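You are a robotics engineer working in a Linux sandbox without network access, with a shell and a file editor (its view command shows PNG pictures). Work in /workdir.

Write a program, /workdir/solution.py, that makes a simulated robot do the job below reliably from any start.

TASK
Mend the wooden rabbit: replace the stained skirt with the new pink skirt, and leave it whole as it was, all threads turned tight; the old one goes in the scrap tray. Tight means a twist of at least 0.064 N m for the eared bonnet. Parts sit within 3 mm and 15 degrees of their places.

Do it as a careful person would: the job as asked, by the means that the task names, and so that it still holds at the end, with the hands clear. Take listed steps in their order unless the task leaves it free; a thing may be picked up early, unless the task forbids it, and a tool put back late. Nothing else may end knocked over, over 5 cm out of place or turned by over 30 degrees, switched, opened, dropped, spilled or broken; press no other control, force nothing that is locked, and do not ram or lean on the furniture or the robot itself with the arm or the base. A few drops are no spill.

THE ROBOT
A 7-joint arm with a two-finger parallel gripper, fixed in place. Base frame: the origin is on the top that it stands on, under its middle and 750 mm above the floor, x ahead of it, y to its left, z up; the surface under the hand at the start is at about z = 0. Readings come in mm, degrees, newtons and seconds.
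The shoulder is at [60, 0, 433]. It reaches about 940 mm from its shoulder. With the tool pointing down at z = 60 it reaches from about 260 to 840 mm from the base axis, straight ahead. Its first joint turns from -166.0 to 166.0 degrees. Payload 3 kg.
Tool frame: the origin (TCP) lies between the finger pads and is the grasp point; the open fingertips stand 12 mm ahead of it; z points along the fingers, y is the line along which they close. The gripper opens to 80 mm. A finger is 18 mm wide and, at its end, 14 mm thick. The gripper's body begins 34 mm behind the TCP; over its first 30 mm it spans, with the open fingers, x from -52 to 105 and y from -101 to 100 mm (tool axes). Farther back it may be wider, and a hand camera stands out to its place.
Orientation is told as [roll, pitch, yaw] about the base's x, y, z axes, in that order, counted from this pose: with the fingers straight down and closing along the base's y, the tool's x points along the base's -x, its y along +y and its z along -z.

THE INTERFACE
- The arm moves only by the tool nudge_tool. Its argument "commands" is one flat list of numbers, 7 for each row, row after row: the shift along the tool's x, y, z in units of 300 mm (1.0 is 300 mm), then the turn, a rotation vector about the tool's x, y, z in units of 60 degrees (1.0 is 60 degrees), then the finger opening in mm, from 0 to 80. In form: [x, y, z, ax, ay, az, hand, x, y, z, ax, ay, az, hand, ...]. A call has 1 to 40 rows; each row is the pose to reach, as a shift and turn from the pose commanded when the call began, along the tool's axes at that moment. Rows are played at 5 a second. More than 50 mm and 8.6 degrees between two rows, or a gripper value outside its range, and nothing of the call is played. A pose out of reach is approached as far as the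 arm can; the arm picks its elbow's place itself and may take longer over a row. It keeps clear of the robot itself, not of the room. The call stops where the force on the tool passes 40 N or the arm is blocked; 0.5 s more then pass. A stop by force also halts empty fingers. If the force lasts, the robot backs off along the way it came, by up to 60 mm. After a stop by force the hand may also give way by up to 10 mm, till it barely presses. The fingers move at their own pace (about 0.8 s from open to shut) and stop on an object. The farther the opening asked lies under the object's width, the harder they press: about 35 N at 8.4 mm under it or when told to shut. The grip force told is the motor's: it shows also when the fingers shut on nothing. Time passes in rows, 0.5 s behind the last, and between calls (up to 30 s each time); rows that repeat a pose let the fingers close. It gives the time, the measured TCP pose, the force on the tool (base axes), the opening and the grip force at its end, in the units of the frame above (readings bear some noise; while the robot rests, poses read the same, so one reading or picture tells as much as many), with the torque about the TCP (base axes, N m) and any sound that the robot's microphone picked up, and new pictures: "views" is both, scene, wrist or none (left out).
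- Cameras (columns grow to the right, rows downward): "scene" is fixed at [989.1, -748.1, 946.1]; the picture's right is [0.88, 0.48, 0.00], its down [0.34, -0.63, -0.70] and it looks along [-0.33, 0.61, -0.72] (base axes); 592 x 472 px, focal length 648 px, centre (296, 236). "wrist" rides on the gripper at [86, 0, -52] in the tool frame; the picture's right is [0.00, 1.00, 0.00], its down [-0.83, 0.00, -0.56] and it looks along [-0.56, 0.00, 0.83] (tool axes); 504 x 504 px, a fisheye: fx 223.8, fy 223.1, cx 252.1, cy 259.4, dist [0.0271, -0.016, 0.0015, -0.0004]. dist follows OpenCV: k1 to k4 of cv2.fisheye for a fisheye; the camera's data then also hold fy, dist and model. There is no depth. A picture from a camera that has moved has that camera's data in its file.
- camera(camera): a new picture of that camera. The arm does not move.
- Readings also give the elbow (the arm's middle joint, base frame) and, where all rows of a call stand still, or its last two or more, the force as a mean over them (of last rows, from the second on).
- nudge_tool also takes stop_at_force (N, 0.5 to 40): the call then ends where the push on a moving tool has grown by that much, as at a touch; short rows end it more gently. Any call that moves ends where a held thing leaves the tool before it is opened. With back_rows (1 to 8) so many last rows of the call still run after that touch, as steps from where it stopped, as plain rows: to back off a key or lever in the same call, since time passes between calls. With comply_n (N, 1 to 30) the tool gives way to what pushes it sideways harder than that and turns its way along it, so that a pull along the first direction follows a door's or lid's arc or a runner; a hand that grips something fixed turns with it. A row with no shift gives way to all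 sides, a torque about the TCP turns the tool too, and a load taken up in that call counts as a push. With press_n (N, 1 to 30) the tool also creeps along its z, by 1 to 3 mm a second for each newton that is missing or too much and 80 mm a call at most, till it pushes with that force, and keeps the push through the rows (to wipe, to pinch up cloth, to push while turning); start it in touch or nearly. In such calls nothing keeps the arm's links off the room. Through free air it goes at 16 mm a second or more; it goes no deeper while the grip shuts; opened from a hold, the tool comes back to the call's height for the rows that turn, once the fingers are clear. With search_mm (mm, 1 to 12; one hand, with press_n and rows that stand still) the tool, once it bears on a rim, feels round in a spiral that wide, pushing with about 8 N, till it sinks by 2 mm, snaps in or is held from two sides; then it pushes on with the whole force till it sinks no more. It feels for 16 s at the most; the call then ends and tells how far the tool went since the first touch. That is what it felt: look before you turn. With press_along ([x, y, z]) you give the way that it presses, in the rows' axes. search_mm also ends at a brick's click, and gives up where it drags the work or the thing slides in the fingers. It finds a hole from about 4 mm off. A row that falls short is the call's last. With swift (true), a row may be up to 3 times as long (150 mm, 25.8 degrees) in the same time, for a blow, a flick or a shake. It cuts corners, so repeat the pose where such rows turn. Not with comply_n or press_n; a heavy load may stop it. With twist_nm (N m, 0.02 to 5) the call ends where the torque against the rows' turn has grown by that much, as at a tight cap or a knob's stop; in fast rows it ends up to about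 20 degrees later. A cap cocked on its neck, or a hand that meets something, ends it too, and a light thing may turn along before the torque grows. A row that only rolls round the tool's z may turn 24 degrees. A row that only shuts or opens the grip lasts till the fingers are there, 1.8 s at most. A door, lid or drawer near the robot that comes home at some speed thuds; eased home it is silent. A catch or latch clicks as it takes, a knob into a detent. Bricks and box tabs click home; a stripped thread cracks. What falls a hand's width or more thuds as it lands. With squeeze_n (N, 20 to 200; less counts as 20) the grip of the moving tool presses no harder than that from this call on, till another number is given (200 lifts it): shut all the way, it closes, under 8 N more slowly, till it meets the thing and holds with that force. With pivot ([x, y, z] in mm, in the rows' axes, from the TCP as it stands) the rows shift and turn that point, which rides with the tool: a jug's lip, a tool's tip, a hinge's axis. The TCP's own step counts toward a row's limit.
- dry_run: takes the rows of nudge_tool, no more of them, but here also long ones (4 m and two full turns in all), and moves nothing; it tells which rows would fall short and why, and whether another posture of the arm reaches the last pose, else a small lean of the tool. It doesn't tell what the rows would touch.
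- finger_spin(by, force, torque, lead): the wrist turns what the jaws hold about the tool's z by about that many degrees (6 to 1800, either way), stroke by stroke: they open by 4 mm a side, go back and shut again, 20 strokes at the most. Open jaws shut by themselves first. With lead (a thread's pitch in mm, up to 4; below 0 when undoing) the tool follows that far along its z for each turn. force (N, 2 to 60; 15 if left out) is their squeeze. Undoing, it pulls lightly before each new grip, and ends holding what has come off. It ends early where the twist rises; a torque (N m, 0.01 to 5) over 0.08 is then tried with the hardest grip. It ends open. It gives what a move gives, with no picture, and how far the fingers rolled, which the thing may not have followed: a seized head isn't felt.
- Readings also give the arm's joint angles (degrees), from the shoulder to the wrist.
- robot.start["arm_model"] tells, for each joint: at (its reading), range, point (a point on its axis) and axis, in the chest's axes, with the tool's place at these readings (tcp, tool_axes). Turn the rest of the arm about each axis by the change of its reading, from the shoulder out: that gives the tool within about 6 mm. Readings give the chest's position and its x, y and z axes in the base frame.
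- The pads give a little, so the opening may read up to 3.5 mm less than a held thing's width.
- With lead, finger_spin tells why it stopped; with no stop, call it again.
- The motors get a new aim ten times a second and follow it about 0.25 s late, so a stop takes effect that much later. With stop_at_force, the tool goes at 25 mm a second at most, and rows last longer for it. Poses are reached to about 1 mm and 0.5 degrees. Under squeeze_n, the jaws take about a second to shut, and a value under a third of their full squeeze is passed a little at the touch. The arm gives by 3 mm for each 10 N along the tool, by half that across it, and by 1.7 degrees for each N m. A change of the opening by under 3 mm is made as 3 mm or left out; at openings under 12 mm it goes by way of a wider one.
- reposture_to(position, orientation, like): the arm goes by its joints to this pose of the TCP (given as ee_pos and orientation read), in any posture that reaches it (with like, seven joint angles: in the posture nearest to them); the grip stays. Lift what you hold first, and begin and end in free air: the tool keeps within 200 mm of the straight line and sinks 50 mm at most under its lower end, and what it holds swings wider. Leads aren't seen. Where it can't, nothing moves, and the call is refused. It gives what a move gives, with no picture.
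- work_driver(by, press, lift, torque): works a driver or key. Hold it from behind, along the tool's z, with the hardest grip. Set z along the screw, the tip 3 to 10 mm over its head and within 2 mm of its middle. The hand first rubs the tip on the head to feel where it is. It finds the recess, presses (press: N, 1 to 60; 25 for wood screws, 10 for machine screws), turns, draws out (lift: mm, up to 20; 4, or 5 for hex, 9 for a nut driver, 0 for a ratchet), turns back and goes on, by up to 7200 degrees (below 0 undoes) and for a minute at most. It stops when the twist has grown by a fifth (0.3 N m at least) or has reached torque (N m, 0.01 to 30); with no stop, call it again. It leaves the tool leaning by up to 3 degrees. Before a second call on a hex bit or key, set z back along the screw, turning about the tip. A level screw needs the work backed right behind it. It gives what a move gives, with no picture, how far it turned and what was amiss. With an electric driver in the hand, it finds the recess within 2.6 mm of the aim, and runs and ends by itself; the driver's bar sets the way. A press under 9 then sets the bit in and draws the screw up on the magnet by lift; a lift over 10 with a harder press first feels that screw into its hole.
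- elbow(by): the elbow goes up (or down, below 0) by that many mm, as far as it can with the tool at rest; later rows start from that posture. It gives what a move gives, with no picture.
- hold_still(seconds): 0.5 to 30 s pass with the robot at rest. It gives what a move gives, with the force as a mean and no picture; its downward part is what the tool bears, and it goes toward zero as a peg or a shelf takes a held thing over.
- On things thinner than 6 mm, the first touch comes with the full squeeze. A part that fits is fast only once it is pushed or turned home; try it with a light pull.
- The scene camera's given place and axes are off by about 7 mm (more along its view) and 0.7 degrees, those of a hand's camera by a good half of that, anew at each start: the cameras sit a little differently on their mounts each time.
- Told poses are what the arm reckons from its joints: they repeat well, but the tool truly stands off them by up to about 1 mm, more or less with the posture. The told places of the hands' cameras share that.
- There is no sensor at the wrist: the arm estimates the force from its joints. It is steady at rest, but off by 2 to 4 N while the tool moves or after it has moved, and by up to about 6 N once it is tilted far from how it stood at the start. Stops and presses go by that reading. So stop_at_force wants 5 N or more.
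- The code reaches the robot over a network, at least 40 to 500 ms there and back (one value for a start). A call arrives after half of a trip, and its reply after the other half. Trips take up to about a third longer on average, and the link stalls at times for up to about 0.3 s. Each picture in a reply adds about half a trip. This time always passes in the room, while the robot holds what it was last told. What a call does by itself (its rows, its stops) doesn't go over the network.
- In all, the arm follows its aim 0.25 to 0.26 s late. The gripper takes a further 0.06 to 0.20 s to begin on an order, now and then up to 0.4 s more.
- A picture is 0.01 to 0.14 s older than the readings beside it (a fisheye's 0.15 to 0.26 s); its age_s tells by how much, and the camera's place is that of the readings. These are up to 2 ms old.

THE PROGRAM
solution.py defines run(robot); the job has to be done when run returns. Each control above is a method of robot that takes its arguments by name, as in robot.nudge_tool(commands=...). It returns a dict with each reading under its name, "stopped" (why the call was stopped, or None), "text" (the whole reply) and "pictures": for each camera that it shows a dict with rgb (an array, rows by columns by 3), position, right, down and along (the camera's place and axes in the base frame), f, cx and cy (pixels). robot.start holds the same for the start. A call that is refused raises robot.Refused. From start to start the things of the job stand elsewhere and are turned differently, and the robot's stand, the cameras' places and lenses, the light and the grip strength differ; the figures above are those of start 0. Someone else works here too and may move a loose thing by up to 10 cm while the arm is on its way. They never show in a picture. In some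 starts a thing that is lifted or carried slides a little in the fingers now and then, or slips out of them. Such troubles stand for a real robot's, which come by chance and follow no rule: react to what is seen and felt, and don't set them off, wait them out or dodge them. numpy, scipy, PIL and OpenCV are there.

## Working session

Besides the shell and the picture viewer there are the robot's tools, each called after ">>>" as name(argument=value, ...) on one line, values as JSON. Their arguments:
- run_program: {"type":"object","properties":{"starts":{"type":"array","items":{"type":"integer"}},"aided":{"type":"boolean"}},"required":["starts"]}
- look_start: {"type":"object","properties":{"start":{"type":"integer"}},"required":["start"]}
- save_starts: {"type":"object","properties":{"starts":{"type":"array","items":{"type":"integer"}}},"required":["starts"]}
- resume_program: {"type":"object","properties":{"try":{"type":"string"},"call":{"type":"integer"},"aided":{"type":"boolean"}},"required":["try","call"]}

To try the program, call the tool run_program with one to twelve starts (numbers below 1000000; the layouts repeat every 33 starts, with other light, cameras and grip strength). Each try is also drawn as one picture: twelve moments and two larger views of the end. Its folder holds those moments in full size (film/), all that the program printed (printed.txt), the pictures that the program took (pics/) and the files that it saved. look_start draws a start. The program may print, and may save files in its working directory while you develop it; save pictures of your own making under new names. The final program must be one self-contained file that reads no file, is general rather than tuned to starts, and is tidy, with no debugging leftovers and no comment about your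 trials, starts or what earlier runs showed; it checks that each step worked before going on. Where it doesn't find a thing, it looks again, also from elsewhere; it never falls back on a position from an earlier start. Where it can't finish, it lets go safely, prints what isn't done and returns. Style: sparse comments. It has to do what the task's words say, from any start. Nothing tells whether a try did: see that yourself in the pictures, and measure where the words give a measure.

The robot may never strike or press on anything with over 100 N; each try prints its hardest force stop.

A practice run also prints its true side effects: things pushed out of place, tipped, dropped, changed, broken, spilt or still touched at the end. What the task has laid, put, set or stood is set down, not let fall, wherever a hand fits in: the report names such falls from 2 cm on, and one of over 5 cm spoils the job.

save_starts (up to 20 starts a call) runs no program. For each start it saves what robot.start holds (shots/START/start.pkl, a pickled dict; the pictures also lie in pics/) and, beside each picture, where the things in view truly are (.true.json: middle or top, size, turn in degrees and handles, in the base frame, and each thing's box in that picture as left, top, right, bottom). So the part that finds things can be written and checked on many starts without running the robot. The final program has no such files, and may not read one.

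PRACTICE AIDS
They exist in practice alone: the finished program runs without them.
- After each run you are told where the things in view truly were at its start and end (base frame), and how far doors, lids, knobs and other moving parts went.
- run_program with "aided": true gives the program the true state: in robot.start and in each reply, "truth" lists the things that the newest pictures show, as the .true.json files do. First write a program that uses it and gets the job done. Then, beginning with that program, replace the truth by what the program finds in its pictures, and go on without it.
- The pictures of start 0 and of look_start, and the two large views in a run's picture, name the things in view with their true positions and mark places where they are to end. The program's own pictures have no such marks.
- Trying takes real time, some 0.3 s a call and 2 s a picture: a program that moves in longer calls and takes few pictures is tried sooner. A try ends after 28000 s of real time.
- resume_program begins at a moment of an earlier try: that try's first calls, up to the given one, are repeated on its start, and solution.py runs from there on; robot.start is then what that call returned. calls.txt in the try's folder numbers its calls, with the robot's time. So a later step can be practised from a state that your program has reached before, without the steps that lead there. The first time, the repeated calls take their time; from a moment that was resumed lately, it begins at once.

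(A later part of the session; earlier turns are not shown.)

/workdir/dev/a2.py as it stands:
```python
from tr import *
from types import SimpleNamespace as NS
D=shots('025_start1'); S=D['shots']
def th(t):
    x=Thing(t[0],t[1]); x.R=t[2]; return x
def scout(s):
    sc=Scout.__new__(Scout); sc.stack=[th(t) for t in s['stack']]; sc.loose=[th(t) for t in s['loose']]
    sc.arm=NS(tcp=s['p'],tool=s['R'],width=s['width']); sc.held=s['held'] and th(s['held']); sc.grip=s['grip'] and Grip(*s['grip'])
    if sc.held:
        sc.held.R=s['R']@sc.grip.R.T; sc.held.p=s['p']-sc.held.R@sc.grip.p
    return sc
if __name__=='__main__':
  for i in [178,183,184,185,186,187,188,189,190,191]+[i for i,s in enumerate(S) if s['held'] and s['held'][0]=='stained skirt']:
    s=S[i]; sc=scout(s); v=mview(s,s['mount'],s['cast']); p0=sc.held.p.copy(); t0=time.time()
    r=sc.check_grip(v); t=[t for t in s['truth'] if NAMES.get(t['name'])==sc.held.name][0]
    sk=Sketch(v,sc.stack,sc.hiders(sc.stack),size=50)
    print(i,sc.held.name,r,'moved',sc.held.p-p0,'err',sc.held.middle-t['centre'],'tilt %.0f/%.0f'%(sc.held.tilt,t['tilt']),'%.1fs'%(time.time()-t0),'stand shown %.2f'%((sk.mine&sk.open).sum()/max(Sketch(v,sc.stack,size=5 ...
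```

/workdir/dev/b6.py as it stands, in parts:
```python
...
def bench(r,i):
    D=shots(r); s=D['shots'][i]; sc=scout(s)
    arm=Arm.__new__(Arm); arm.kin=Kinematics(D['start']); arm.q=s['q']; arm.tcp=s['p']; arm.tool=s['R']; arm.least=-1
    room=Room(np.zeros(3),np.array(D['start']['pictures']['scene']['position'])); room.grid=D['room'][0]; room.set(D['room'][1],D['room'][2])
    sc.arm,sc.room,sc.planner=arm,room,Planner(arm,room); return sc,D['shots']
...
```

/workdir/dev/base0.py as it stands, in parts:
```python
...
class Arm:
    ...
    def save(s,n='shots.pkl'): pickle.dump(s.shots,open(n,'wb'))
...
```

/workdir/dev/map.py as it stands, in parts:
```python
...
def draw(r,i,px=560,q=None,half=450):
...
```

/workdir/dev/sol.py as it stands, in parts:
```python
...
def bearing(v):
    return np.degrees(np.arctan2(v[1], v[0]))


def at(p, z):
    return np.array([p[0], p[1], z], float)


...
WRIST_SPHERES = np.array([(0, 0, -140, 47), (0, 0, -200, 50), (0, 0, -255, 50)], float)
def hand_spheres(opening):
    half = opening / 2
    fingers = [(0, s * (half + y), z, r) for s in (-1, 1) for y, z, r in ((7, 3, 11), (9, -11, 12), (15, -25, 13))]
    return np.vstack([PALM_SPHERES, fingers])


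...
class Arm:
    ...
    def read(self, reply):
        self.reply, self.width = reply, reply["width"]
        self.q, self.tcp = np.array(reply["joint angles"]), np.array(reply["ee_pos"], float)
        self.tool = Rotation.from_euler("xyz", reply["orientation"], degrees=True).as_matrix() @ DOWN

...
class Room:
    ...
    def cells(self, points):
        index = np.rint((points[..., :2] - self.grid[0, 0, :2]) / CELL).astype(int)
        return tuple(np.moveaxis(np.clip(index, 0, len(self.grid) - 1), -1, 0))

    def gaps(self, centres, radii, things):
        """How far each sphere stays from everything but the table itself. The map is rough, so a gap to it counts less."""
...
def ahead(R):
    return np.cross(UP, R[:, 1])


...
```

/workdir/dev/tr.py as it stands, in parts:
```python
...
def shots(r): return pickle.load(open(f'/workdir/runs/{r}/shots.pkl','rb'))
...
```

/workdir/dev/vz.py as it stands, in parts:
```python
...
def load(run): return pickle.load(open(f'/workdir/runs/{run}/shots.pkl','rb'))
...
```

```bash
cd /workdir; cat src/60_bench.py
```

```text
# ---------------------------------------------------------------- where things are, and where they can go

def cheapest(ways):
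    return sorted(ways, key=lambda way: way.cost)


def distinct(ways):
    """The cheapest way for each choice."""
    return cheapest({way.choice: way for way in cheapest(ways)[::-1]}.values())


def anneal(costs, clashes, chains=150):
    """Seeks one option for each step so that their costs and clashes sum up low.

    Tells for each option of the first step what it adds to the later steps' costs, at best."""
    random = np.random.default_rng(0)
    picks = [random.integers(len(options), size=chains) for options in costs]
    both = {**clashes, **{(j, i): clash.T for (i, j), clash in clashes.items()}}

    def clashing(step):
        return sum((clash[picks[i]] for (i, j), clash in both.items() if j == step), np.zeros((chains, len(costs[step]))))

    for heat, step in product(np.geomspace(6, 0.05, 30), range(len(costs))):
        totals = costs[step] + clashing(step)
        picks[step] = (totals - heat * random.gumbel(size=totals.shape)).argmin(1)
    later = sum(options[pick] for options, pick in zip(costs[1:], picks[1:]))
    later = later + sum(clash[picks[i], picks[j]] for (i, j), clash in clashes.items() if i)
    extras = (later[:, None] + clashing(0)).min(0)
    return extras - extras.min()


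class Bench:
    """The rabbit as it stands (`stack`), the things on the table (`loose`) and the part in the hand.

    `wrong` is the lowest part that has to come off the rod, `wanted` are ways that a loose part has to be moved out of."""

    def __init__(self, arm, room):
        self.arm, self.room, self.planner = arm, room, Planner(arm, room)
        self.stack, self.loose, self.wanted, self.held, self.grip, self.wrong = [], [], [], None, None, None

    @property
    def stand(self):
        return self.stack[0]

    @property
    def things(self):
        return self.stack + self.loose

    def named(self, name):
        return next(thing for thing in [*self.things, self.held] if thing and thing.name == name)

    def besides(self, part):
        return [thing for thing in self.things if thing.name != part.name]

    def scrap_heap(self):
        """The stained skirt where it is to end."""
        return Thing("stained skirt", at(self.named("tray").p, TRAY_FLOOR))

    def floor(self, p):
        """The point under p on the table, in the tray or on the stand's base."""
        return at(p, TRAY_FLOOR * (self.named("tray").footprint(p) < 0) + 9 * (self.stand.footprint(p) < 0))

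    def rod_ways(self, part, grips=None, spins=(0,)):
        """Ways to the part's seat. A round part may be spun from the way it should face."""
        facing = part.facing if part in self.stack else self.stand.facing
        windows = range(-90, 91, 30) if part.name == "bonnet" else (0,)
        ways = [rod_way(part.name, grip, self.stand, facing + spin, window, 6 * (spin and part.name == "collar"))
                for grip in grips or GRIPS[part.name] for spin in spins for window in windows]
        for way in ways:  # a part that slips should not land by the table's edge
            behind = self.stand.p - np.outer((70, 150), ahead(way.R[0]))
            way.cost += 2 * np.exp(-self.room.brink[self.room.cells(behind)] / 50).sum()
        others = [thing for thing in self.loose if thing.name != part.name]
        return self.planner.rank(ways, others, PARTS[part.name].opening, self.stack, least=0 if grips else 2)

    def table_ways(self, part, costs, others, opening=None, slides=(0, 45)):
        """Ways to a part on the table, for the grips that have a cost."""
        ways = [table_way(grip, part, cost, slide) for grip, cost in costs.items() for slide in slides]
        return self.planner.rank(ways, others, opening or PARTS[part.name].opening, limit=50 + len(ways) // 30)

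    def free_ways(self, part, others):
        ways = []
        for cramped in (False, True):
            grips = [] if ways and ways[0].cost < 10 else free_grips(part, cramped)
            for opening in {grip.opening for grip in grips}:
                costs = {grip: grip.cost + (76 - opening) / 8 for grip in grips if grip.opening == opening}
                ways = cheapest(ways + self.table_ways(part, costs, others, opening))
        return ways

    def onward_ways(self, part):
        """For each grip, its ways to the rod."""
        onward = {}
        for way in self.rod_ways(part):
            onward.setdefault(way.choice[0], []).append(way)
        return onward

    def fit_ways(self, part, others, onward):
        """Ways to an upright part with a grip that also takes it onto the rod."""
        if part.tilt > 1 or not onward:
            return []
        if part.name == "pink skirt":
            return self.table_ways(part, dict.fromkeys(GRIPS[part.name], 0), others)
        costs = {grip: ways[0].cost for grip, ways in onward.items()}
        ways = self.table_ways(part, {**dict.fromkeys(GRIPS[part.name] * (part.name == "collar"), 12), **costs}, others)
        for way in ways:
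            way.cost += min((np.abs(rod.q[0] - way.q[0])[:6].max() for rod in onward.get(way.choice[0], ())), default=0) / 120
        return cheapest(ways)

    def drag_ways(self, part, others):
        """Ways to pull an upright skirt to a more open place, with the fingertips hooked round its band."""
        if "skirt" not in part.name or part.tilt > 1:
            return []
        tools = [aim(side, dip) for side in range(0, 360, 3) for dip in (40, 47, 52, 56, 60, 66)]
        hooks = {Grip(39 * UP + 3 * ahead(R) - R @ FINGERTIP, R): 0 for R in tools}
        reaches, ways = {way.choice[0]: way for way in self.table_ways(part, hooks, others, BAND_OPENING, (0, 15, 45))[::-1]}, []
        for heading in range(0, 360, 15):
            track = part.p + np.outer((0, 20, 40, 60), ray(heading))
            gaps, space = self.room.gaps(track + 5 * UP, part.radius, others), self.room.gaps(track + 70 * UP, 0, [self.stand])
            inland = self.room.inland[self.room.cells(track[-1])]
            if gaps.min() > min(gaps[0] - 1, 6) and space[-1] > space[0] + 15 and inland > part.radius:
                for (grip, reach), spin in product(reaches.items(), range(-30, 31, 6)):
                    goal = Thing(part.name, track[-1], part.facing + spin)
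                    away = table_way(grip, goal)
                    if max(ray(heading) @ ahead(way.R[0]) for way in (reach, away)) < -0.15:
                        ways.append(Way((grip, goal, reach.choice[2]), reach.cost - space[-1] / 10,
                                        np.vstack([reach.p, away.p[::-1]]), np.vstack([reach.R, away.R])))
        return self.planner.rank(ways, others, BAND_OPENING)

    def tray_ways(self, part, grip):
        """Ways to set the part into the tray; the hand may have to be steeper than it holds the part."""
        tray, ways = self.named("tray"), []
        for dip in (45, 55, 70, 90):
            cost, pose = landing(part, grip, [dip])
            for heading in ANY_SIDE if pose.tilt < PARTS[part.name].safe_tilt else ():
                ways.append(table_way(grip, pose.copy().shift(at(tray.p, TRAY_FLOOR), turn(heading * UP)), cost / 2))
        return self.planner.rank(ways, self.besides(part), 64, load=part.radius)

    def parking_ways(self, part, grip, others):
        """Ways to bare places, from different sides and spread over the table."""
        others, opening = [*others, self.scrap_heap()], PARTS[part.name].opening
        places, space = self.room.grid[::2, ::2], self.room.inland[::2, ::2] - part.radius
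        beside = np.min([thing.footprint(places) for thing in others], 0) - part.radius
        costs = (tightness(beside) + tightness(space - 4)) / 2 + 3 * np.exp(-space / 35)
        costs += np.linalg.norm(places - self.stand.p, axis=-1) / 200
        costs += sum(9 * (np.linalg.norm(places - at(old.p[-1], 0), axis=-1) < 30) for old in self.planner.failed)
        free = (space > 4) & (beside > 8)
        picks = np.argsort(costs[free])[:1500]
        places, costs, upright = places[free][picks], costs[free][picks], landing(part, grip)[1]
        poses = [upright.copy().shift(0, turn(heading * UP)) for heading in range(0, 360, 10)]
        gaps = np.array([self.planner.hand_gaps(places + p, R, others, opening) for p, R in map(grip.on, poses)])
        options = np.argwhere(gaps > 2)[np.argsort((costs + tightness(gaps))[gaps > 2])]
        keys = np.c_[places[options[:, 1], :2], 10 * options[:, 0]]
        coarse, fine = (np.sort(np.unique(keys // size, axis=0, return_index=True)[1]) for size in ((40, 40, 120), (20, 20, 40)))
        options = options[list(dict.fromkeys([*coarse[:160], *fine]))[:240]]
        ways = [table_way(grip, poses[i].copy().shift(places[j]), costs[j]) for i, j in options]
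        return self.planner.rank(ways, others, opening, load=part.radius, limit=240)

    def laying_ways(self, part, grip):
        """Ways to lay the part on its side so that the next grip can stand it up."""
        ways, tried, others = [], [], self.besides(part)
        for way in self.foresee(self.parking_ways(part, grip, others)):
            pose = way.choice[1]
            lying = part.resting(at(pose.middle, 0), aim(bearing(pose.R[:, 2]), 0))
            if len(tried) < 30 and len(ways) < 9 and all(
                    np.linalg.norm(lying.p - old.p) > 40 or lying.R[:, 2] @ old.R[:, 2] < 0.8 for old in tried):
                tried.append(lying)
                ways += [replace(way, cost=way.cost + then.cost) for then in self.free_ways(lying, others)[:1]]
        return cheapest(ways)

    def regrip_ways(self, part, grip):
        """Ways to set the part down where it can be taken with a better grip."""
        pose, others = landing(part, grip)[1], self.besides(part)
        if pose.tilt > PARTS[part.name].safe_tilt:
            return self.laying_ways(part, grip)
        rods = distinct(self.rod_ways(part))
        if not rods:
            return []
        best = rods[0].choice[0]
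        spins = {round(bearing(ahead(best.R)) - bearing(ahead(rod.choice[0].R))): rod.cost for rod in rods[::-1]}
        spins = dict.fromkeys(range(0, 360, 20), 0) if part.name in ROUND else spins
        ways = []
        for then, (spin, cost) in product(distinct(self.foresee(self.parking_ways(part, best, others))), spins.items()):
            goal = then.choice[1]
            spun = turn((goal.facing + spin - stood_up(pose).facing) * UP)
            ways.append(table_way(grip, pose.copy().shift(at(goal.p, 0), spun), then.cost + cost))
        return self.planner.rank(ways, others, 76, load=part.radius, limit=120)

    def pink_steps(self):
        """The ways to take the pink skirt once the rod is bare; if it is hemmed in, also those to shift it."""
        pink = self.named("pink skirt")
        others = [self.stand, self.scrap_heap(), *(thing for thing in self.loose if thing is not pink)]
        ways = self.table_ways(pink, dict.fromkeys(GRIPS[pink.name], 0), others)
        return [ways] if ways else [self.free_ways(pink, others), self.parking_ways(pink, GRIPS[pink.name][0], others)]

    def legs(self, part):
        """The ways to a part, and those to where it is to go."""
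        here = self.rod_ways(part) if part in self.stack else self.free_ways(part, self.besides(part))
        if part.name == "stained skirt":
            return [here, self.tray_ways(part, GRIPS[part.name][0])]
        return [here] if part in self.stack else [here, self.rod_ways(part)]

    def obstacle(self, part, movable):
        """The one of the movable parts, if any, that has to be moved before the part can be."""
        self.wanted = []
        for other in [] if all(self.legs(part)) else [other for other in movable if other is not part]:
            self.loose.remove(other)
            legs = self.legs(part)
            self.loose.append(other)
            if all(legs):
                self.wanted = legs
                return other

    def foresee(self, ways):
        """Adds to ways that park the held part what its place will cost the steps to come."""
        due = self.stack[self.stack.index(self.wrong):] if self.wrong in self.stack else []
        if not ways or not (due or self.wanted):
            return ways
        steps, parks = [ways, *self.wanted], [0]
        for part in due[::-1]:
            steps.append(self.rod_ways(part))
            if steps[-1] and part is not self.wrong:
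                parks.append(len(steps))
                steps.append(self.parking_ways(part, steps[-1][0].choice[0], self.stack[:self.stack.index(part)] + self.loose))
        if due and self.wrong.name == "stained skirt":
            steps += [self.tray_ways(self.wrong, GRIPS[self.wrong.name][0]), *self.pink_steps(), self.rod_ways(self.named("pink skirt"))]
        steps = [distinct(step) for step in steps]
        clashes = {(i, j): self.planner.clashes([way.choice[1] for way in steps[i]], steps[j])
                   for i in parks for j in range(i + 1, len(steps)) if steps[i] and steps[j]}
        extras = anneal([np.array([way.cost for way in step] or [0]) for step in steps], clashes)
        extras = dict(zip((way.choice for way in steps[0]), extras))
        return cheapest(replace(way, cost=way.cost + extras[way.choice]) for way in ways)


def stood_up(pose, level=0):
    """The part as it stands once it has rocked onto its foot."""
    axis = pose.R[:, 2]
    upright = Thing(pose.name, at(pose.p, level))
    upright.R = turn(unit(np.cross(axis, UP)) * pose.tilt) @ pose.R
    return upright
```

```bash
cd /workdir; python - <<'E'
import json,glob
fs=sorted(glob.glob('runs/052_start206/pics/*_wrist.json'))
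print(open(fs[60]).read()[:700])
cams=[l.split() for l in open('runs/052_start206/calls.txt') if 'camera' in l]
print(len(cams),len(fs))
fa=sorted(glob.glob('runs/052_start206/pics/*.json'))[2:]
for c,f in zip(cams,fa):
    if 840<float(c[1])<1030: print(c[0],c[1],f.split('/')[-1])
E
```

```text
{"position": [433.2, 135.4, 428.7], "right": [-1.0, -0.0011, -0.0042], "down": [-0.0011, 0.9999, -0.0128], "along": [0.0043, -0.0128, -0.9999], "f": 223.8, "cx": 252.1, "cy": 259.4, "fy": 223.1, "dist": [0.0271, -0.016, 0.0015, -0.0004], "model": "fisheye", "age_s": 0.168}
102 102
388 846.0 437_wrist.json
394 859.8 444_wrist.json
397 864.3 447_wrist.json
400 868.8 450_wrist.json
404 876.9 454_wrist.json
408 885.3 458_wrist.json
412 892.0 462_wrist.json
416 898.5 466_wrist.json
421 910.6 472_wrist.json
425 917.6 476_wrist.json
436 941.5 487_wrist.json
440 948.5 491_wrist.json
448 964.3 500_wrist.json
456 983.8 508_wrist.json
465 1002.9 517_wrist.json
470 1011.6 523_wrist.json
474 1018.7 527_wrist.json
```

```bash
cd /workdir; python - <<'E'
from PIL import Image, ImageDraw
ids=[444,472,476,487,491,500]
im=Image.new('RGB',(504*3,504*2))
for k,i in enumerate(ids):
    p=Image.open(f'runs/052_start206/pics/{i}_wrist.png').convert('RGB'); ImageDraw.Draw(p).text((5,5),str(i),fill='yellow'); im.paste(p,(504*(k%3),504*(k//3)))
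im.save('view/m.png')
E
```

```text
(no output)
```

View /workdir/view/m.png

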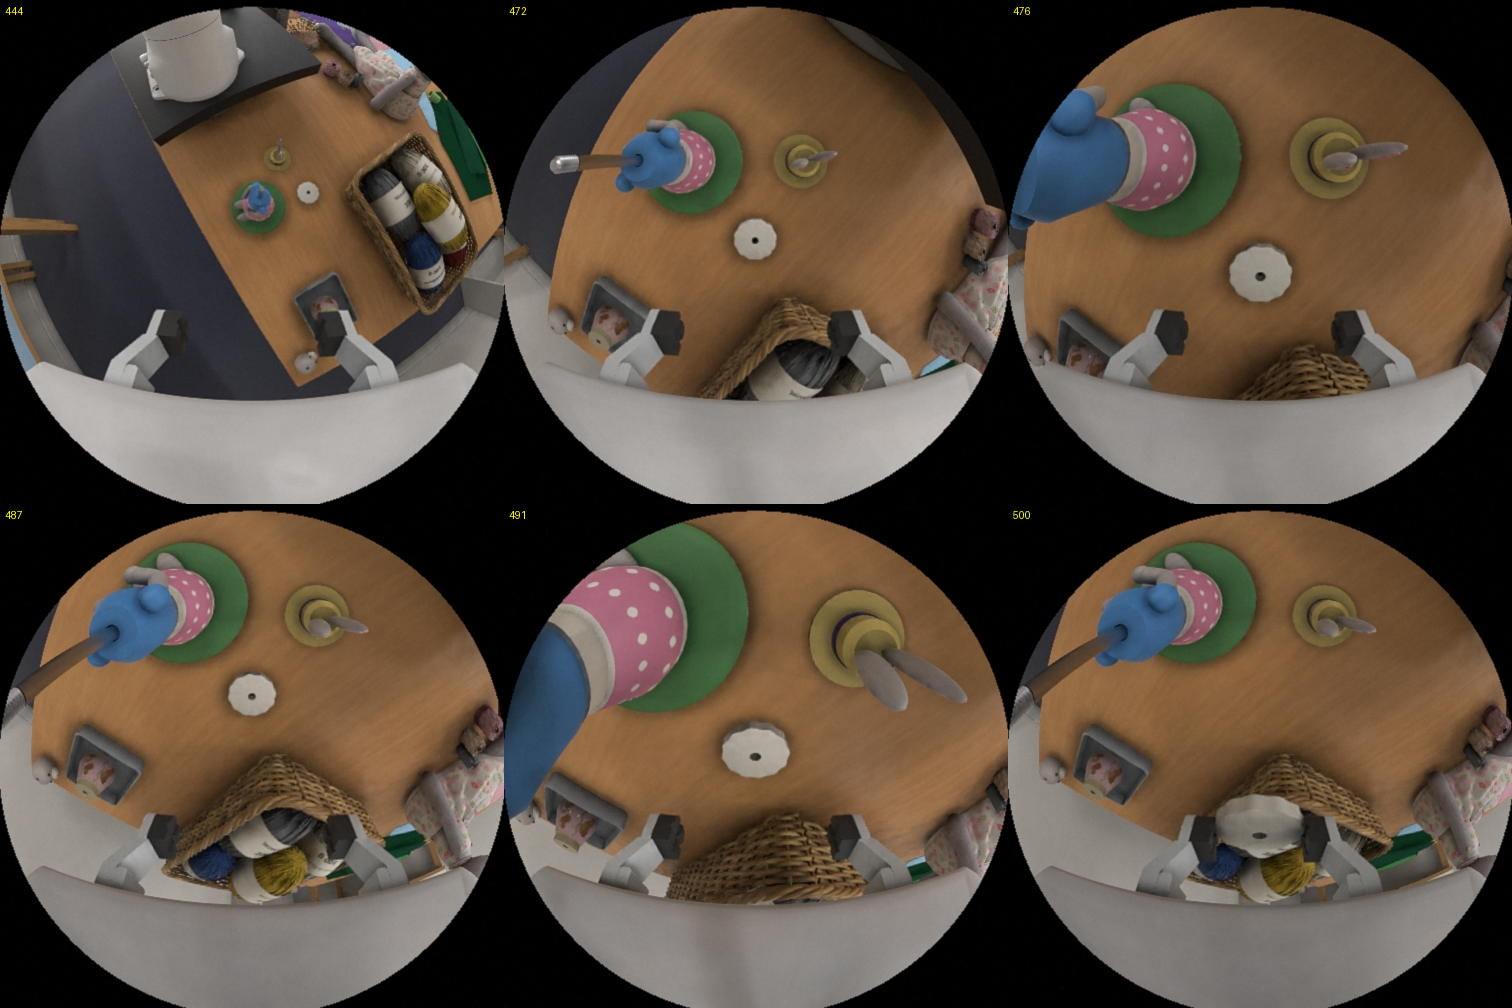

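```bash
cd /workdir; cat dev/map.py | head -70; cat dev/pic.py; cat src/10_kin.py | sed -n 1,103p
```

```text
from b6 import *
def draw(r,i,px=560,q=None,half=450):
    sc,S=bench(r,i); room=sc.room; c=room.grid[100,100]
    H=room.heights; im=np.zeros(H.shape+(3,),np.uint8); im[:]=(60,60,60); im[room.inland>0]=(90,140,190)
    im[H>0]=np.clip(np.dstack([H*0+40,H*0+40,100+H*0.6])[H>0],0,255)
    k=px/H.shape[0]; im=cv2.resize(im,(px,px),interpolation=cv2.INTER_NEAREST)
    P=lambda p:(int(((p[1]-room.grid[0,0,1])/5+.5)*k),int(((p[0]-room.grid[0,0,0])/5+.5)*k))
    for t in sc.things:
        cv2.circle(im,P(t.middle),int(t.radius/5*k),(255,255,255),1); cv2.putText(im,t.name[:4],P(t.middle),0,0.35,(255,255,0),1)
    for t in S[i]['truth'] or []:
        if 'centre' in t: cv2.circle(im,P(t['centre']),2,(0,255,0),-1)
    cv2.circle(im,P((0,0)),int(125/5*k),(200,200,200),1)
    if q is not None:
        C,R=sc.arm.kin.spheres(np.array([q],float),76)
        for c,rad in zip(C[0],R):
            if c[2]-rad<130: cv2.circle(im,P(c),int(rad/5*k),(0,255,255),1)
    return im[::-1,::-1].copy()
if __name__=='__main__':
    out(np.hstack([draw('034_start8',55,q=[40,34,-34,139,70,58,0])]),'m')
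from map import *
def pic(r,i,px=504): return cv2.resize(shots(r)['shots'][i]['pictures']['wrist']['rgb'][...,::-1],(px,px))
if __name__=='__main__':
    ims=[]
    for a in sys.argv[1:]:
        r,i=a.split(':')[:2]; r=r.replace('s','_start'); S=shots(r)['shots']
        ims.append(draw(r,int(i),px=504,q=S[int(i)]['q']) if a.endswith(':m') else pic(r,int(i)))
    while len(ims)>3 and len(ims)%3: ims.append(0*ims[0])
    out(np.vstack([np.hstack(ims[i:i+3]) for i in range(0,len(ims),3)]),'m')


# ---------------------------------------------------------------- the arm's shape and reach

# Spheres (joints before it, x, y, z, radius) with the arm straight up, from the shoulder.
LINK_SPHERES = np.array([
    (0, -30, 0, -270, 122), (0, 0, 0, -170, 70), (1, 0, -30, -80, 65), (1, 0, -65, 0, 65),
    (2, 0, 65, 0, 65), (2, 0, 25, 90, 65), (2, 0, 0, 170, 62), (3, 20, 15, 240, 62),
    (3, 82, 55, 316, 58), (4, 82, -55, 316, 58), (4, 20, -15, 390, 60), (5, 0, 0, 470, 60),
    (5, 0, 40, 530, 50), (5, 0, 75, 590, 38), (5, 0, 80, 640, 42), (5, 0, 80, 700, 52),
    (6, 0, 0, 700, 54), (6, -45, 0, 700, 52), (6, -88, 0, 660, 50), (6, -88, 0, 715, 50),
    (7, -88, 0, 775, 47)], float)
PALM_SPHERES = np.array(
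    [(x, y, z, r) for y in np.linspace(-82, 82, 7) for x, z, r in ((0, -54, 24), (-5, -88, 27))]
    + [(-41, 0, -57, 17), (-41, 0, -76, 17), (93, 0, -63, 21), (60, 0, -82, 12),
       (-14, -66, -116, 24), (14, -66, -116, 24)], float)
WRIST_SPHERES = np.array([(0, 0, -140, 47), (0, 0, -200, 50), (0, 0, -255, 50)], float)


def hand_spheres(opening):
    half = opening / 2
    fingers = [(0, s * (half + y), z, r) for s in (-1, 1) for y, z, r in ((7, 3, 11), (9, -11, 12), (15, -25, 13))]
    return np.vstack([PALM_SPHERES, fingers])


class Kinematics:
    """Works on many postures at once; angles in degrees."""

    def __init__(self, start):
        model = start["arm_model"]
        axes, origin = np.array(start["chest axes"]).T, np.array(start["chest position"])
        self.limits = np.array(model["range"])
        self.points = np.array(model["point"]) @ axes.T + origin
        self.axes = unit(np.array(model["axis"]) @ axes.T)
        self.tcp, self.tool = axes @ model["tcp"] + origin, axes @ np.array(model["tool_axes"]).T
        tcp, tool, points, axes = self.forward(-np.array([model["at"]]))
        self.tcp, self.tool, self.points, self.axes = tcp[0], tool[0], points[0], axes[0]
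        self.shoulder = self.points[1]

    def frames(self, q):
        R, t = [np.tile(np.eye(3), (len(q), 1, 1))], [np.zeros((len(q), 3))]
        for axis, point, angle in zip(self.axes, self.points, np.radians(q).T):
            K = np.cross(np.eye(3), axis)
            Q = np.eye(3) + np.sin(angle)[:, None, None] * K + (1 - np.cos(angle))[:, None, None] * (K @ K)
            R.append(R[-1] @ Q)
            t.append(t[-1] + (R[-2] - R[-1]) @ point)
        return np.stack(R, 1), np.stack(t, 1)

    def forward(self, q):
        R, t = self.frames(q)
        points = np.einsum("njab,jb->nja", R[:, :7], self.points) + t[:, :7]
        axes = np.einsum("njab,jb->nja", R[:, :7], self.axes)
        return R[:, 7] @ self.tcp + t[:, 7], R[:, 7] @ self.tool, points, axes

    def margin(self, q):
        return np.minimum(q - self.limits[:, 0], self.limits[:, 1] - q).min(-1)

    def inverse(self, p, R, q, steps=12, settle=0):
        """Postures near q that reach the poses; the first `settle` steps also seek the middle of the ranges."""
        q = np.array(q, float)
        low, high = self.limits.T
        for i in range(settle + steps + 1):
            tcp, tool, points, axes = self.forward(q)
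            miss = np.hstack([(p - tcp) / 300, np.radians(rotvec(R @ tool.transpose(0, 2, 1)))])
            if i == settle + steps:
                return q, np.linalg.norm(miss, axis=1) < 0.004
            J = np.concatenate([np.cross(axes, tcp[:, None] - points) / 300, axes], 2)
            Jt = J.transpose(0, 2, 1)
            away = 1.2 * (np.exp((low - q) / 4) - np.exp((q - high) / 4)) * (i < settle + steps - 3)
            if i < settle:
                away = 0.6 * (np.exp((low - q) / 18) - np.exp((q - high) / 18))
                away[:, 2] -= q[:, 2] / 900
            rest = miss[..., None] - Jt @ away[..., None]
            step = (J @ np.linalg.solve(Jt @ J + 5e-4 * np.eye(6), rest))[..., 0] + away
            step *= np.minimum(1, 0.4 / np.maximum(np.abs(step).max(1, keepdims=True), 1e-9))
            q += np.degrees(step)
            if i < settle / 2:
                q[:, 6] = wrap(q[:, 6] - self.limits[6].mean()) + self.limits[6].mean()
                q[:, :6] = np.clip(q[:, :6], low[:6], high[:6])
            else:
                q = np.clip(q, low, high)

    def seeds(self, p):
        """A few first guesses for each place: elbow above, swung to either side, and wrist flipped."""
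        shapes = np.array([(0, 30, 0, 120, 0, 45, 0), (-25, 50, 15, 110, 90, 70, 25), (25, 50, -15, 110, -90, 70, -25),
                           (-60, 50, 50, 150, 60, 100, -60), (60, 50, -50, 150, -60, 100, -30),
                           (-45, 15, 55, 150, 150, -20, -45), (45, 15, -55, 150, -150, -20, -45)], float)
        q = np.tile(shapes, (len(p), 1, 1))
        q[..., 0] += bearing((p - self.shoulder).T)[:, None]
        return np.clip(q, *self.limits.T)

    def spheres(self, q, opening):
        R, t = self.frames(q)
        link = LINK_SPHERES[:, 0].astype(int)
        hand = hand_spheres(opening)
        links = np.einsum("nsab,sb->nsa", R[:, link], LINK_SPHERES[:, 1:4] + self.shoulder) + t[:, link]
        hands = (hand[:, :3] @ self.tool.T + self.tcp) @ R[:, 7].transpose(0, 2, 1) + t[:, 7, None]
        return np.concatenate([links, hands], 1), np.r_[LINK_SPHERES[:, 4], hand[:, 3]]

    @staticmethod
    def self_gap(centres, radii):
        gaps = np.linalg.norm(centres[:, :7, None] - centres[:, None, 13:], axis=-1)
        return (gaps - radii[:7, None] - radii[13:]).min((1, 2))
```

```bash
cd /workdir/dev; cat b6.py | head -60; python - <<'E'
from map import *
import json
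r='053_start206'
S=shots(r)['shots']
for t in S[1]['truth']:
    print({k:(v if k!='handles' else '') for k,v in t.items() if k not in('box',)})
E
```

```text
from a2 import *
def bench(r,i):
    D=shots(r); s=D['shots'][i]; sc=scout(s)
    arm=Arm.__new__(Arm); arm.kin=Kinematics(D['start']); arm.q=s['q']; arm.tcp=s['p']; arm.tool=s['R']; arm.least=-1
    room=Room(np.zeros(3),np.array(D['start']['pictures']['scene']['position'])); room.grid=D['room'][0]; room.set(D['room'][1],D['room'][2])
    sc.arm,sc.room,sc.planner=arm,room,Planner(arm,room); return sc,D['shots']
if __name__=='__main__':
  for r,idx in (('025_start1',(20,21,22)),('032_start7',(32,33,34))):
    sc,S=bench(r,idx[-1]); V=[mview(S[i],S[i]['mount'],S[i]['cast']) for i in idx]
    rough=sc.named('head'); t0=time.time(); s,h=sc.lying(V,rough); print(s,h.middle,h.tilt,time.time()-t0)
    c=sc.room.cells(h.middle); print(sc.room.heights[c[0]-8:c[0]+9:2,c[1]-8:c[1]+13:2].astype(int))
    t0=time.time(); W=sc.free_ways(h,sc.besides(h)); print(len(W),time.time()-t0,[(round(w.cost,1),round(w.choice[0].cost,1),round(bearing(ahead(w.R[0]))),round(np.degrees(np.arctan2(-w.R[0][2,2],w.R[0][2,0])))) for w in W[:4]])
{'name': 'rabbit stand', 'centre': [332.0, -31.0, 86.0], 'size': [104.0, 104.0, 171.0], 'yaw': -16.0, 'tilt': 0, 'foot_top_z': [0.0, 171.0]}
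{'name': 'pink skirt', 'centre': [261.0, 160.0, 25.0], 'size': [56.0, 56.0, 50.0], 'yaw': 66.0, 'tilt': 0, 'foot_top_z': [0.0, 50.0]}
{'name': 'blue bodice', 'centre': [331.0, -34.0, 91.0], 'size': [55.0, 42.0, 38.0], 'yaw': -16.0, 'tilt': 0, 'foot_top_z': [72.0, 110.0]}
{'name': 'ruff collar', 'centre': [332.0, -31.0, 115.0], 'size': [44.0, 44.0, 10.0], 'yaw': -16.0, 'tilt': 0, 'foot_top_z': [110.0, 120.0]}
{'name': 'wooden rabbit head', 'centre': [331.0, -34.0, 140.0], 'size': [45.0, 52.0, 40.0], 'yaw': -16.0, 'tilt': 0, 'foot_top_z': [120.0, 160.0]}
{'name': 'eared bonnet', 'centre': [332.0, -31.0, 194.0], 'size': [54.0, 54.0, 66.0], 'yaw': -16.0, 'tilt': 0, 'foot_top_z': [161.0, 227.0]}
{'name': 'stained skirt', 'centre': [332.0, -31.0, 47.0], 'size': [56.0, 56.0, 50.0], 'yaw': -16.0, 'tilt': 0, 'foot_top_z': [22.0, 72.0]}
{'name': 'scrap tray', 'top': [575.0, -10.0, 4.0], 'size': [114.0, 94.0], 'yaw': 0.0}
{'name': 'doll ear', 'centre': [287.0, 381.0, 224.0], 'moves': 'turns', 'axis': [0.54, 0.84, 0.0], 'pivot': [250.0, 405.0, 209.0], 'now': 0.1, 'shut_open': [-60.0, 60.0]}
```

```bash
cd /workdir/dev; python - <<'E'
from map import *
import json
r='053_start206'
sc,S=bench(r,12)
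room=sc.room
for i in (476,491):
    c=json.load(open(f'../runs/052_start206/pics/{i}_wrist.json'))
    right,down,along=(np.array(c[k]) for k in('right','down','along'))
    Rc=np.array([[0,1,0],[-0.83,0,-0.56],[-0.56,0,0.83]]); Rw=np.array([right,down,along])
    R=Rw.T@Rc; tcp=np.array(c['position'])-R@np.array([86,0,-52])
    print(i,tcp.round(),'dip',np.degrees(np.arcsin(-R[2,2])).round(), 'head',bearing(ahead(R)).round())
    for z in (tcp[2],60,40,30,18):
        p=at(tcp,z)
        hand=np.vstack([hand_spheres(70),WRIST_SPHERES])
        C=p+hand[:,:3]@R.T
        g=room.gaps(C,hand[:,3],[]); k=g.argmin()
        print('  z',round(z),'gap',g.min().round(1),hand[k],C[k].round(), 'maph',room.heights[room.cells(C[k])])
c=room.cells(np.array([400,100,0.]))
np.set_printoptions(linewidth=250)
print(room.grid[c[0]-14:c[0]+26:2,0,0]); print(room.grid[0,c[1]-10:c[1]+30:2,1])
print(room.heights[c[0]-14:c[0]+26:2,c[1]-10:c[1]+30:2].astype(int))
out(np.hstack([draw(r,12),cv2.resize(cv2.imread('../runs/052_start206/pics/000_scene.png'),(702,560))]),'m')
E
```

```text
476 [356.  72.  71.] dip 78.0 head -141.0
  z 71 gap 13.0 [-41.   0. -57.  17.] [396. 105. 118.] maph 0.0
  z 60 gap 7.2 [-41.   0. -57.  17.] [396. 105. 107.] maph 0.0
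  z 40 gap 1.8 [-41.   0. -57.  17.] [396. 105.  87.] maph 0.0
  z 30 gap 1.8 [-41.   0. -57.  17.] [396. 105.  77.] maph 0.0
  z 18 gap 1.8 [-41.   0. -57.  17.] [396. 105.  65.] maph 0.0
491 [352.  69.  71.] dip 80.0 head -135.0
  z 71 gap 27.0 [-41.   0. -57.  17.] [373.  91. 134.] maph 0.0
  z 60 gap 21.6 [-41.   0. -57.  17.] [373.  91. 123.] maph 0.0
  z 40 gap 14.8 [-41.   0. -57.  17.] [373.  91. 103.] maph 0.0
  z 30 gap 13.2 [-41.   0. -57.  17.] [373.  91.  93.] maph 0.0
  z 18 gap 12.6 [-41.   0. -57.  17.] [373.  91.  81.] maph 0.0
[328. 338. 348. 358. 368. 378. 388. 398. 408. 418. 428. 438. 448. 458. 468. 478. 488. 498. 508. 518.]
[ 51.  61.  71.  81.  91. 101. 111. 121. 131. 141. 151. 161. 171. 181. 191. 201. 211. 221. 231. 241.]
[[  0   0   0   0   0   0   0   0   0   0   0   0   0   0   0   0   0   0   0   0]
 [  0   0   0   0   0   0   0   0   0   0   0   0   0   0   0   0   0   0   0   0]
 [  0   0   0   0   0   0   0   0   0   0   0   0   0   0   0   0   0   0   0   0]
 [  0   0   0   0   0   0   0   0   0   0   0   0   0   0   0   0   0  75  75  75]
 [  0   0   0   0   0   0   0   0   0   0  85  75  75  75  75  75  75  75  75  75]
 [  0   0   0   0   0   0   0   0  85  85  75  75  75  75  75  75  75  65  65  55]
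 [  0   0   0   0   0   0   0   0  85  85  75  75  75  75  75  75  65  65  55  55]
 [  0   0   0   0   0   0   0   0  85  85  75  75  75  75  75  75  75  65  65  55]
 [  0   0   0   0   0   0   0   0  85  75  75  75  75  75  75  75  75  65  65  65]
 [  0   0   0   0   0   0   0   0  65  65  65  75  75  75  85  85  75  75  65  65]
 [  0   0   0   0   0   0   0   0   0  65  55  65  75  85  85  85  75  75  65  65]
 [  0   0   0   0   0   0   0   0  55  55  55  65  85  85  85  85  85  85  75  65]
 [  0   0   0   0   0   0   0   0   0  55  55  55  85  85  85  85  85  85  85  75]
 [  0   0   0   0   0   0   0   0   0  65  65  55  85  85  85  85  85  85  85 135]
 [  0   0   0   0   0   0   0   0   0  65  65  65  65  85  85  85  85 125 125 135]
 [  0   0   0   0   0   0   0   0   0  65  65  65  65  75  85  85  85 125 135 135]
 [  0   0   0   0   0   0   0   0   0  75  65  65  65  85  85  85  95  95 135 135]
 [  0   0   0   0   0   0   0   0   0  75  75  65  65  75  85  85  95  85 125 145]
 [  0   0   0   0   0   0   0   0   0  75  75  75  65  65  75  75  85 285  95 145]
 [  0   0   0   0   0   0   0   0   0  85  85  75  65  65  65 285 285 285 285 285]]
```

View /workdir/view/m.png

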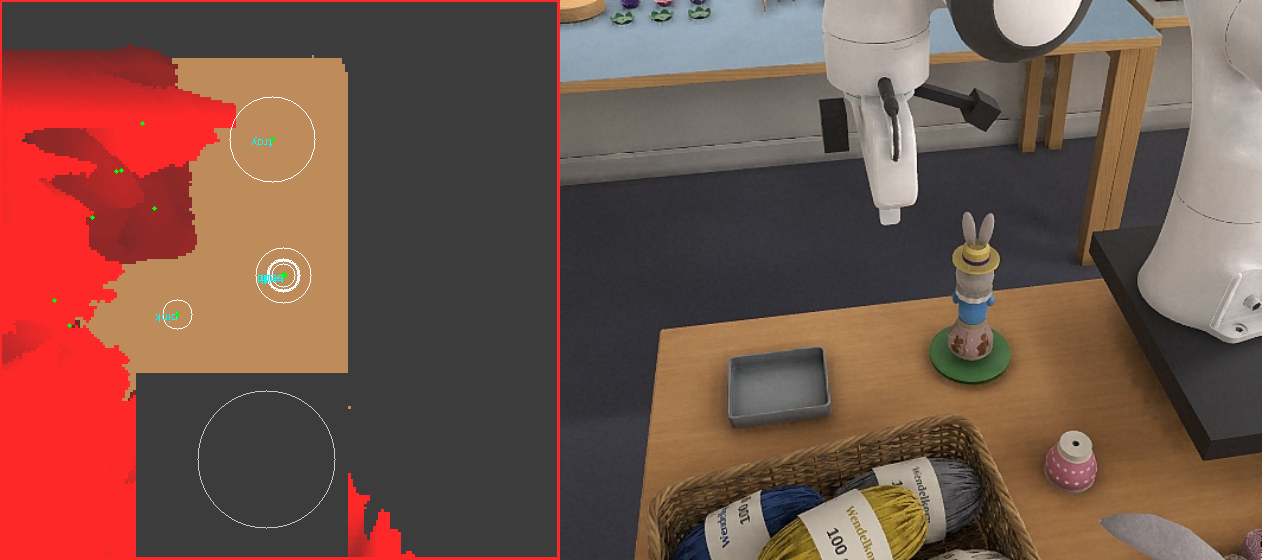

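```bash
cd /workdir; python - <<'E'
from PIL import Image, ImageDraw
ids=[447,454,458,462,466,508,517,523,535]
im=Image.new('RGB',(504*3,504*3))
for k,i in enumerate(ids):
    p=Image.open(f'runs/052_start206/pics/{i}_wrist.png').convert('RGB'); ImageDraw.Draw(p).text((5,5),str(i),fill='yellow'); im.paste(p,(504*(k%3),504*(k//3)))
im.save('view/m.png')
E
sed -n 1,164p src/20_arm.py
```

```text
# ---------------------------------------------------------------- moving the arm

CARRY = 10  # mm a row: a part is carried slowly
GENTLE, FIRM = 20, 200  # squeeze: a firm one throws a rounded part far if it slips


class Slip(Trouble):
    """The held part has left the fingers."""


class Bump(Trouble):
    """The arm has run into something."""


class OutOfReach(Trouble):
    """The arm has stopped short of a pose."""


class Arm:
    """Keeps the commanded pose (p, R) apart from the measured one (tcp, tool).

    An opening under `least` means that the held part is gone."""

    def __init__(self, robot):
        self.robot, self.kin = robot, Kinematics(robot.start)
        self.opening, self.least, self.mount = 80, -1, np.zeros(6)
        self.cast = colour_cast(robot.start["pictures"]["wrist"])
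        self.read(robot.start)
        self.sync()

    @property
    def loaded(self):
        return self.least > 0

    def read(self, reply):
        self.reply, self.width = reply, reply["width"]
        self.q, self.tcp = np.array(reply["joint angles"]), np.array(reply["ee_pos"], float)
        self.tool = Rotation.from_euler("xyz", reply["orientation"], degrees=True).as_matrix() @ DOWN

    def sync(self):
        self.p, self.R = self.tcp, self.tool

    def rows(self, poses):
        rows = [[*self.R.T @ (p - self.p) / 300, *rotvec(self.R.T @ R) / 60, self.opening] for p, R in poses]
        return np.ravel(rows).tolist()

    def follow(self, poses, **options):
        """Plays the poses; tells whether a touch ended them."""
        for i in range(0, len(poses), 40):
            chunk = poses[i:i + 40]
            self.read(self.robot.nudge_tool(commands=self.rows(chunk), **options))
            try:
                self.check()
            except Trouble as trouble:
                self.sync()
                if "stop_at_force" in options and isinstance(trouble, Bump):
                    return True
                raise
            self.p, self.R = chunk[-1]
        return False

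    def line(self, p, R, step):
        shift, spin = p - self.p, rotvec(R @ self.R.T)
        count = int(np.ceil(max(np.linalg.norm(shift) / step, np.linalg.norm(spin) / 7, 1)))
        return [(self.p + shift * i / count, turn(spin * i / count) @ self.R) for i in range(1, count + 1)]

    def move(self, p, R=None, step=None, **options):
        return self.follow(self.line(p, self.R if R is None else R, step or (CARRY if self.loaded else 30)), **options)

    def feel(self, p, R=None, step=5, force=6, **options):
        """A guarded move; tells whether it met something."""
        return self.move(p, R, step, stop_at_force=force, **options)

    def reach(self, p, R=None, force=7, **options):
        """A guarded move that has to get there. The force reading is noisy, so a stop counts only if it repeats."""
        for attempt in range(5):
            before = self.tcp
            if not self.feel(p, R, force=force, **options):
                return
            if attempt and np.linalg.norm(self.tcp - before) < 1.5:
                break
        raise Trouble("something is in the hand's way")

    def lower(self, p, slack=4):
        """Goes down until something bears, which should be no more than `slack` over p."""
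        if self.p[2] > p[2] + slack + 2:
            self.reach(p + (slack + 2) * UP)
        for _ in range(6):
            before = self.tcp[2]
            if not self.feel(p - 20 * UP, step=1.5, force=5):
                raise Trouble("the part found nothing to stand on")
            if self.tcp[2] < p[2] + 2 or before - self.tcp[2] < 0.5:
                break
        if self.tcp[2] > p[2] + slack:
            raise Trouble("the part would not go down")

    def settle(self):
        """Takes out what the arm lags behind its command."""
        p, R = self.p, self.R
        self.move(2 * p - self.tcp, R @ self.tool.T @ R)
        self.p, self.R = p, R

    def wiggle(self, p):
        """Rubs in small circles round p."""
        self.follow([(p + 1.2 * ray(heading), self.R) for heading in range(0, 540, 36)] + [(p, self.R)])

    def roll(self, angle, press=0, pitch=0, rate=8):
        """Turns about the upright, rising as on a thread and held down by `press` meanwhile."""
        angles = np.linspace(0, angle, int(np.ceil(abs(angle) / rate)) + 1)
        poses = [(self.p + pitch * a / 360 * UP, turn(a * UP) @ self.R) for a in angles]
        self.follow([(p - press * UP, R) for p, R in poses] + poses[-1:])

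    def fingers(self, opening, squeeze=FIRM):
        self.opening = opening
        self.follow([(self.p, self.R)], squeeze_n=squeeze)

    def glide(self, q):
        """Takes the tool slowly along the way that it would go to the posture."""
        p, R = self.kin.forward(np.linspace(self.q, q, 41))[:2]
        rows = (np.linalg.norm(np.diff(p, axis=0), axis=1).sum() / CARRY
                + np.linalg.norm(rotvec(R[1:] @ R[:-1].swapaxes(1, 2)), axis=1).sum() / 5)
        picks = np.linspace(40, 0, min(int(rows) + 1, 40), endpoint=False).astype(int)[::-1]
        self.read(self.robot.nudge_tool(commands=self.rows(zip(p[picks], R[picks]))))
        self.sync()
        with suppress(OutOfReach):
            self.check()

    def reposture(self, q, longest=70):
        """Goes to a posture by the joints, in steps short enough to keep to the straight way between them."""
        longest = min(longest, 25) if self.loaded else longest
        begin, count = self.q, int((np.abs(q - self.q) / (1, 1, 1, 1, 1, 1, 2.5)).max() // longest) + 1
        for i in range(1, count + 1):
            like = begin + (q - begin) * i / count
            p, R = (value[0] for value in self.kin.forward(like[None])[:2])
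            orientation = Rotation.from_matrix(R @ DOWN).as_euler("xyz", degrees=True)
            try:
                if self.loaded:
                    self.glide(like)
                self.read(self.robot.reposture_to(position=p.tolist(), orientation=orientation.tolist(), like=like.tolist()))
            except self.robot.Refused:
                if longest < 20:
                    raise
                return self.reposture(q, longest / 2)
            self.sync()
            self.check()

    def check(self):
        stopped = self.reply["stopped"]
        if "held thing" in (stopped or "") or self.width < self.least:
            raise Slip("the part slipped in the fingers")
        if stopped:
            raise Bump(stopped)
        if "out of reach" in self.reply["text"]:
            raise OutOfReach("a pose was out of reach")

    def wait(self, seconds=0.5):
        self.read(self.robot.hold_still(seconds=seconds))

    def look(self):
        self.wait()
        self.check()
        return View(self.robot.camera(camera="wrist")["pictures"]["wrist"], self.cast, self.mount, self.width)
```

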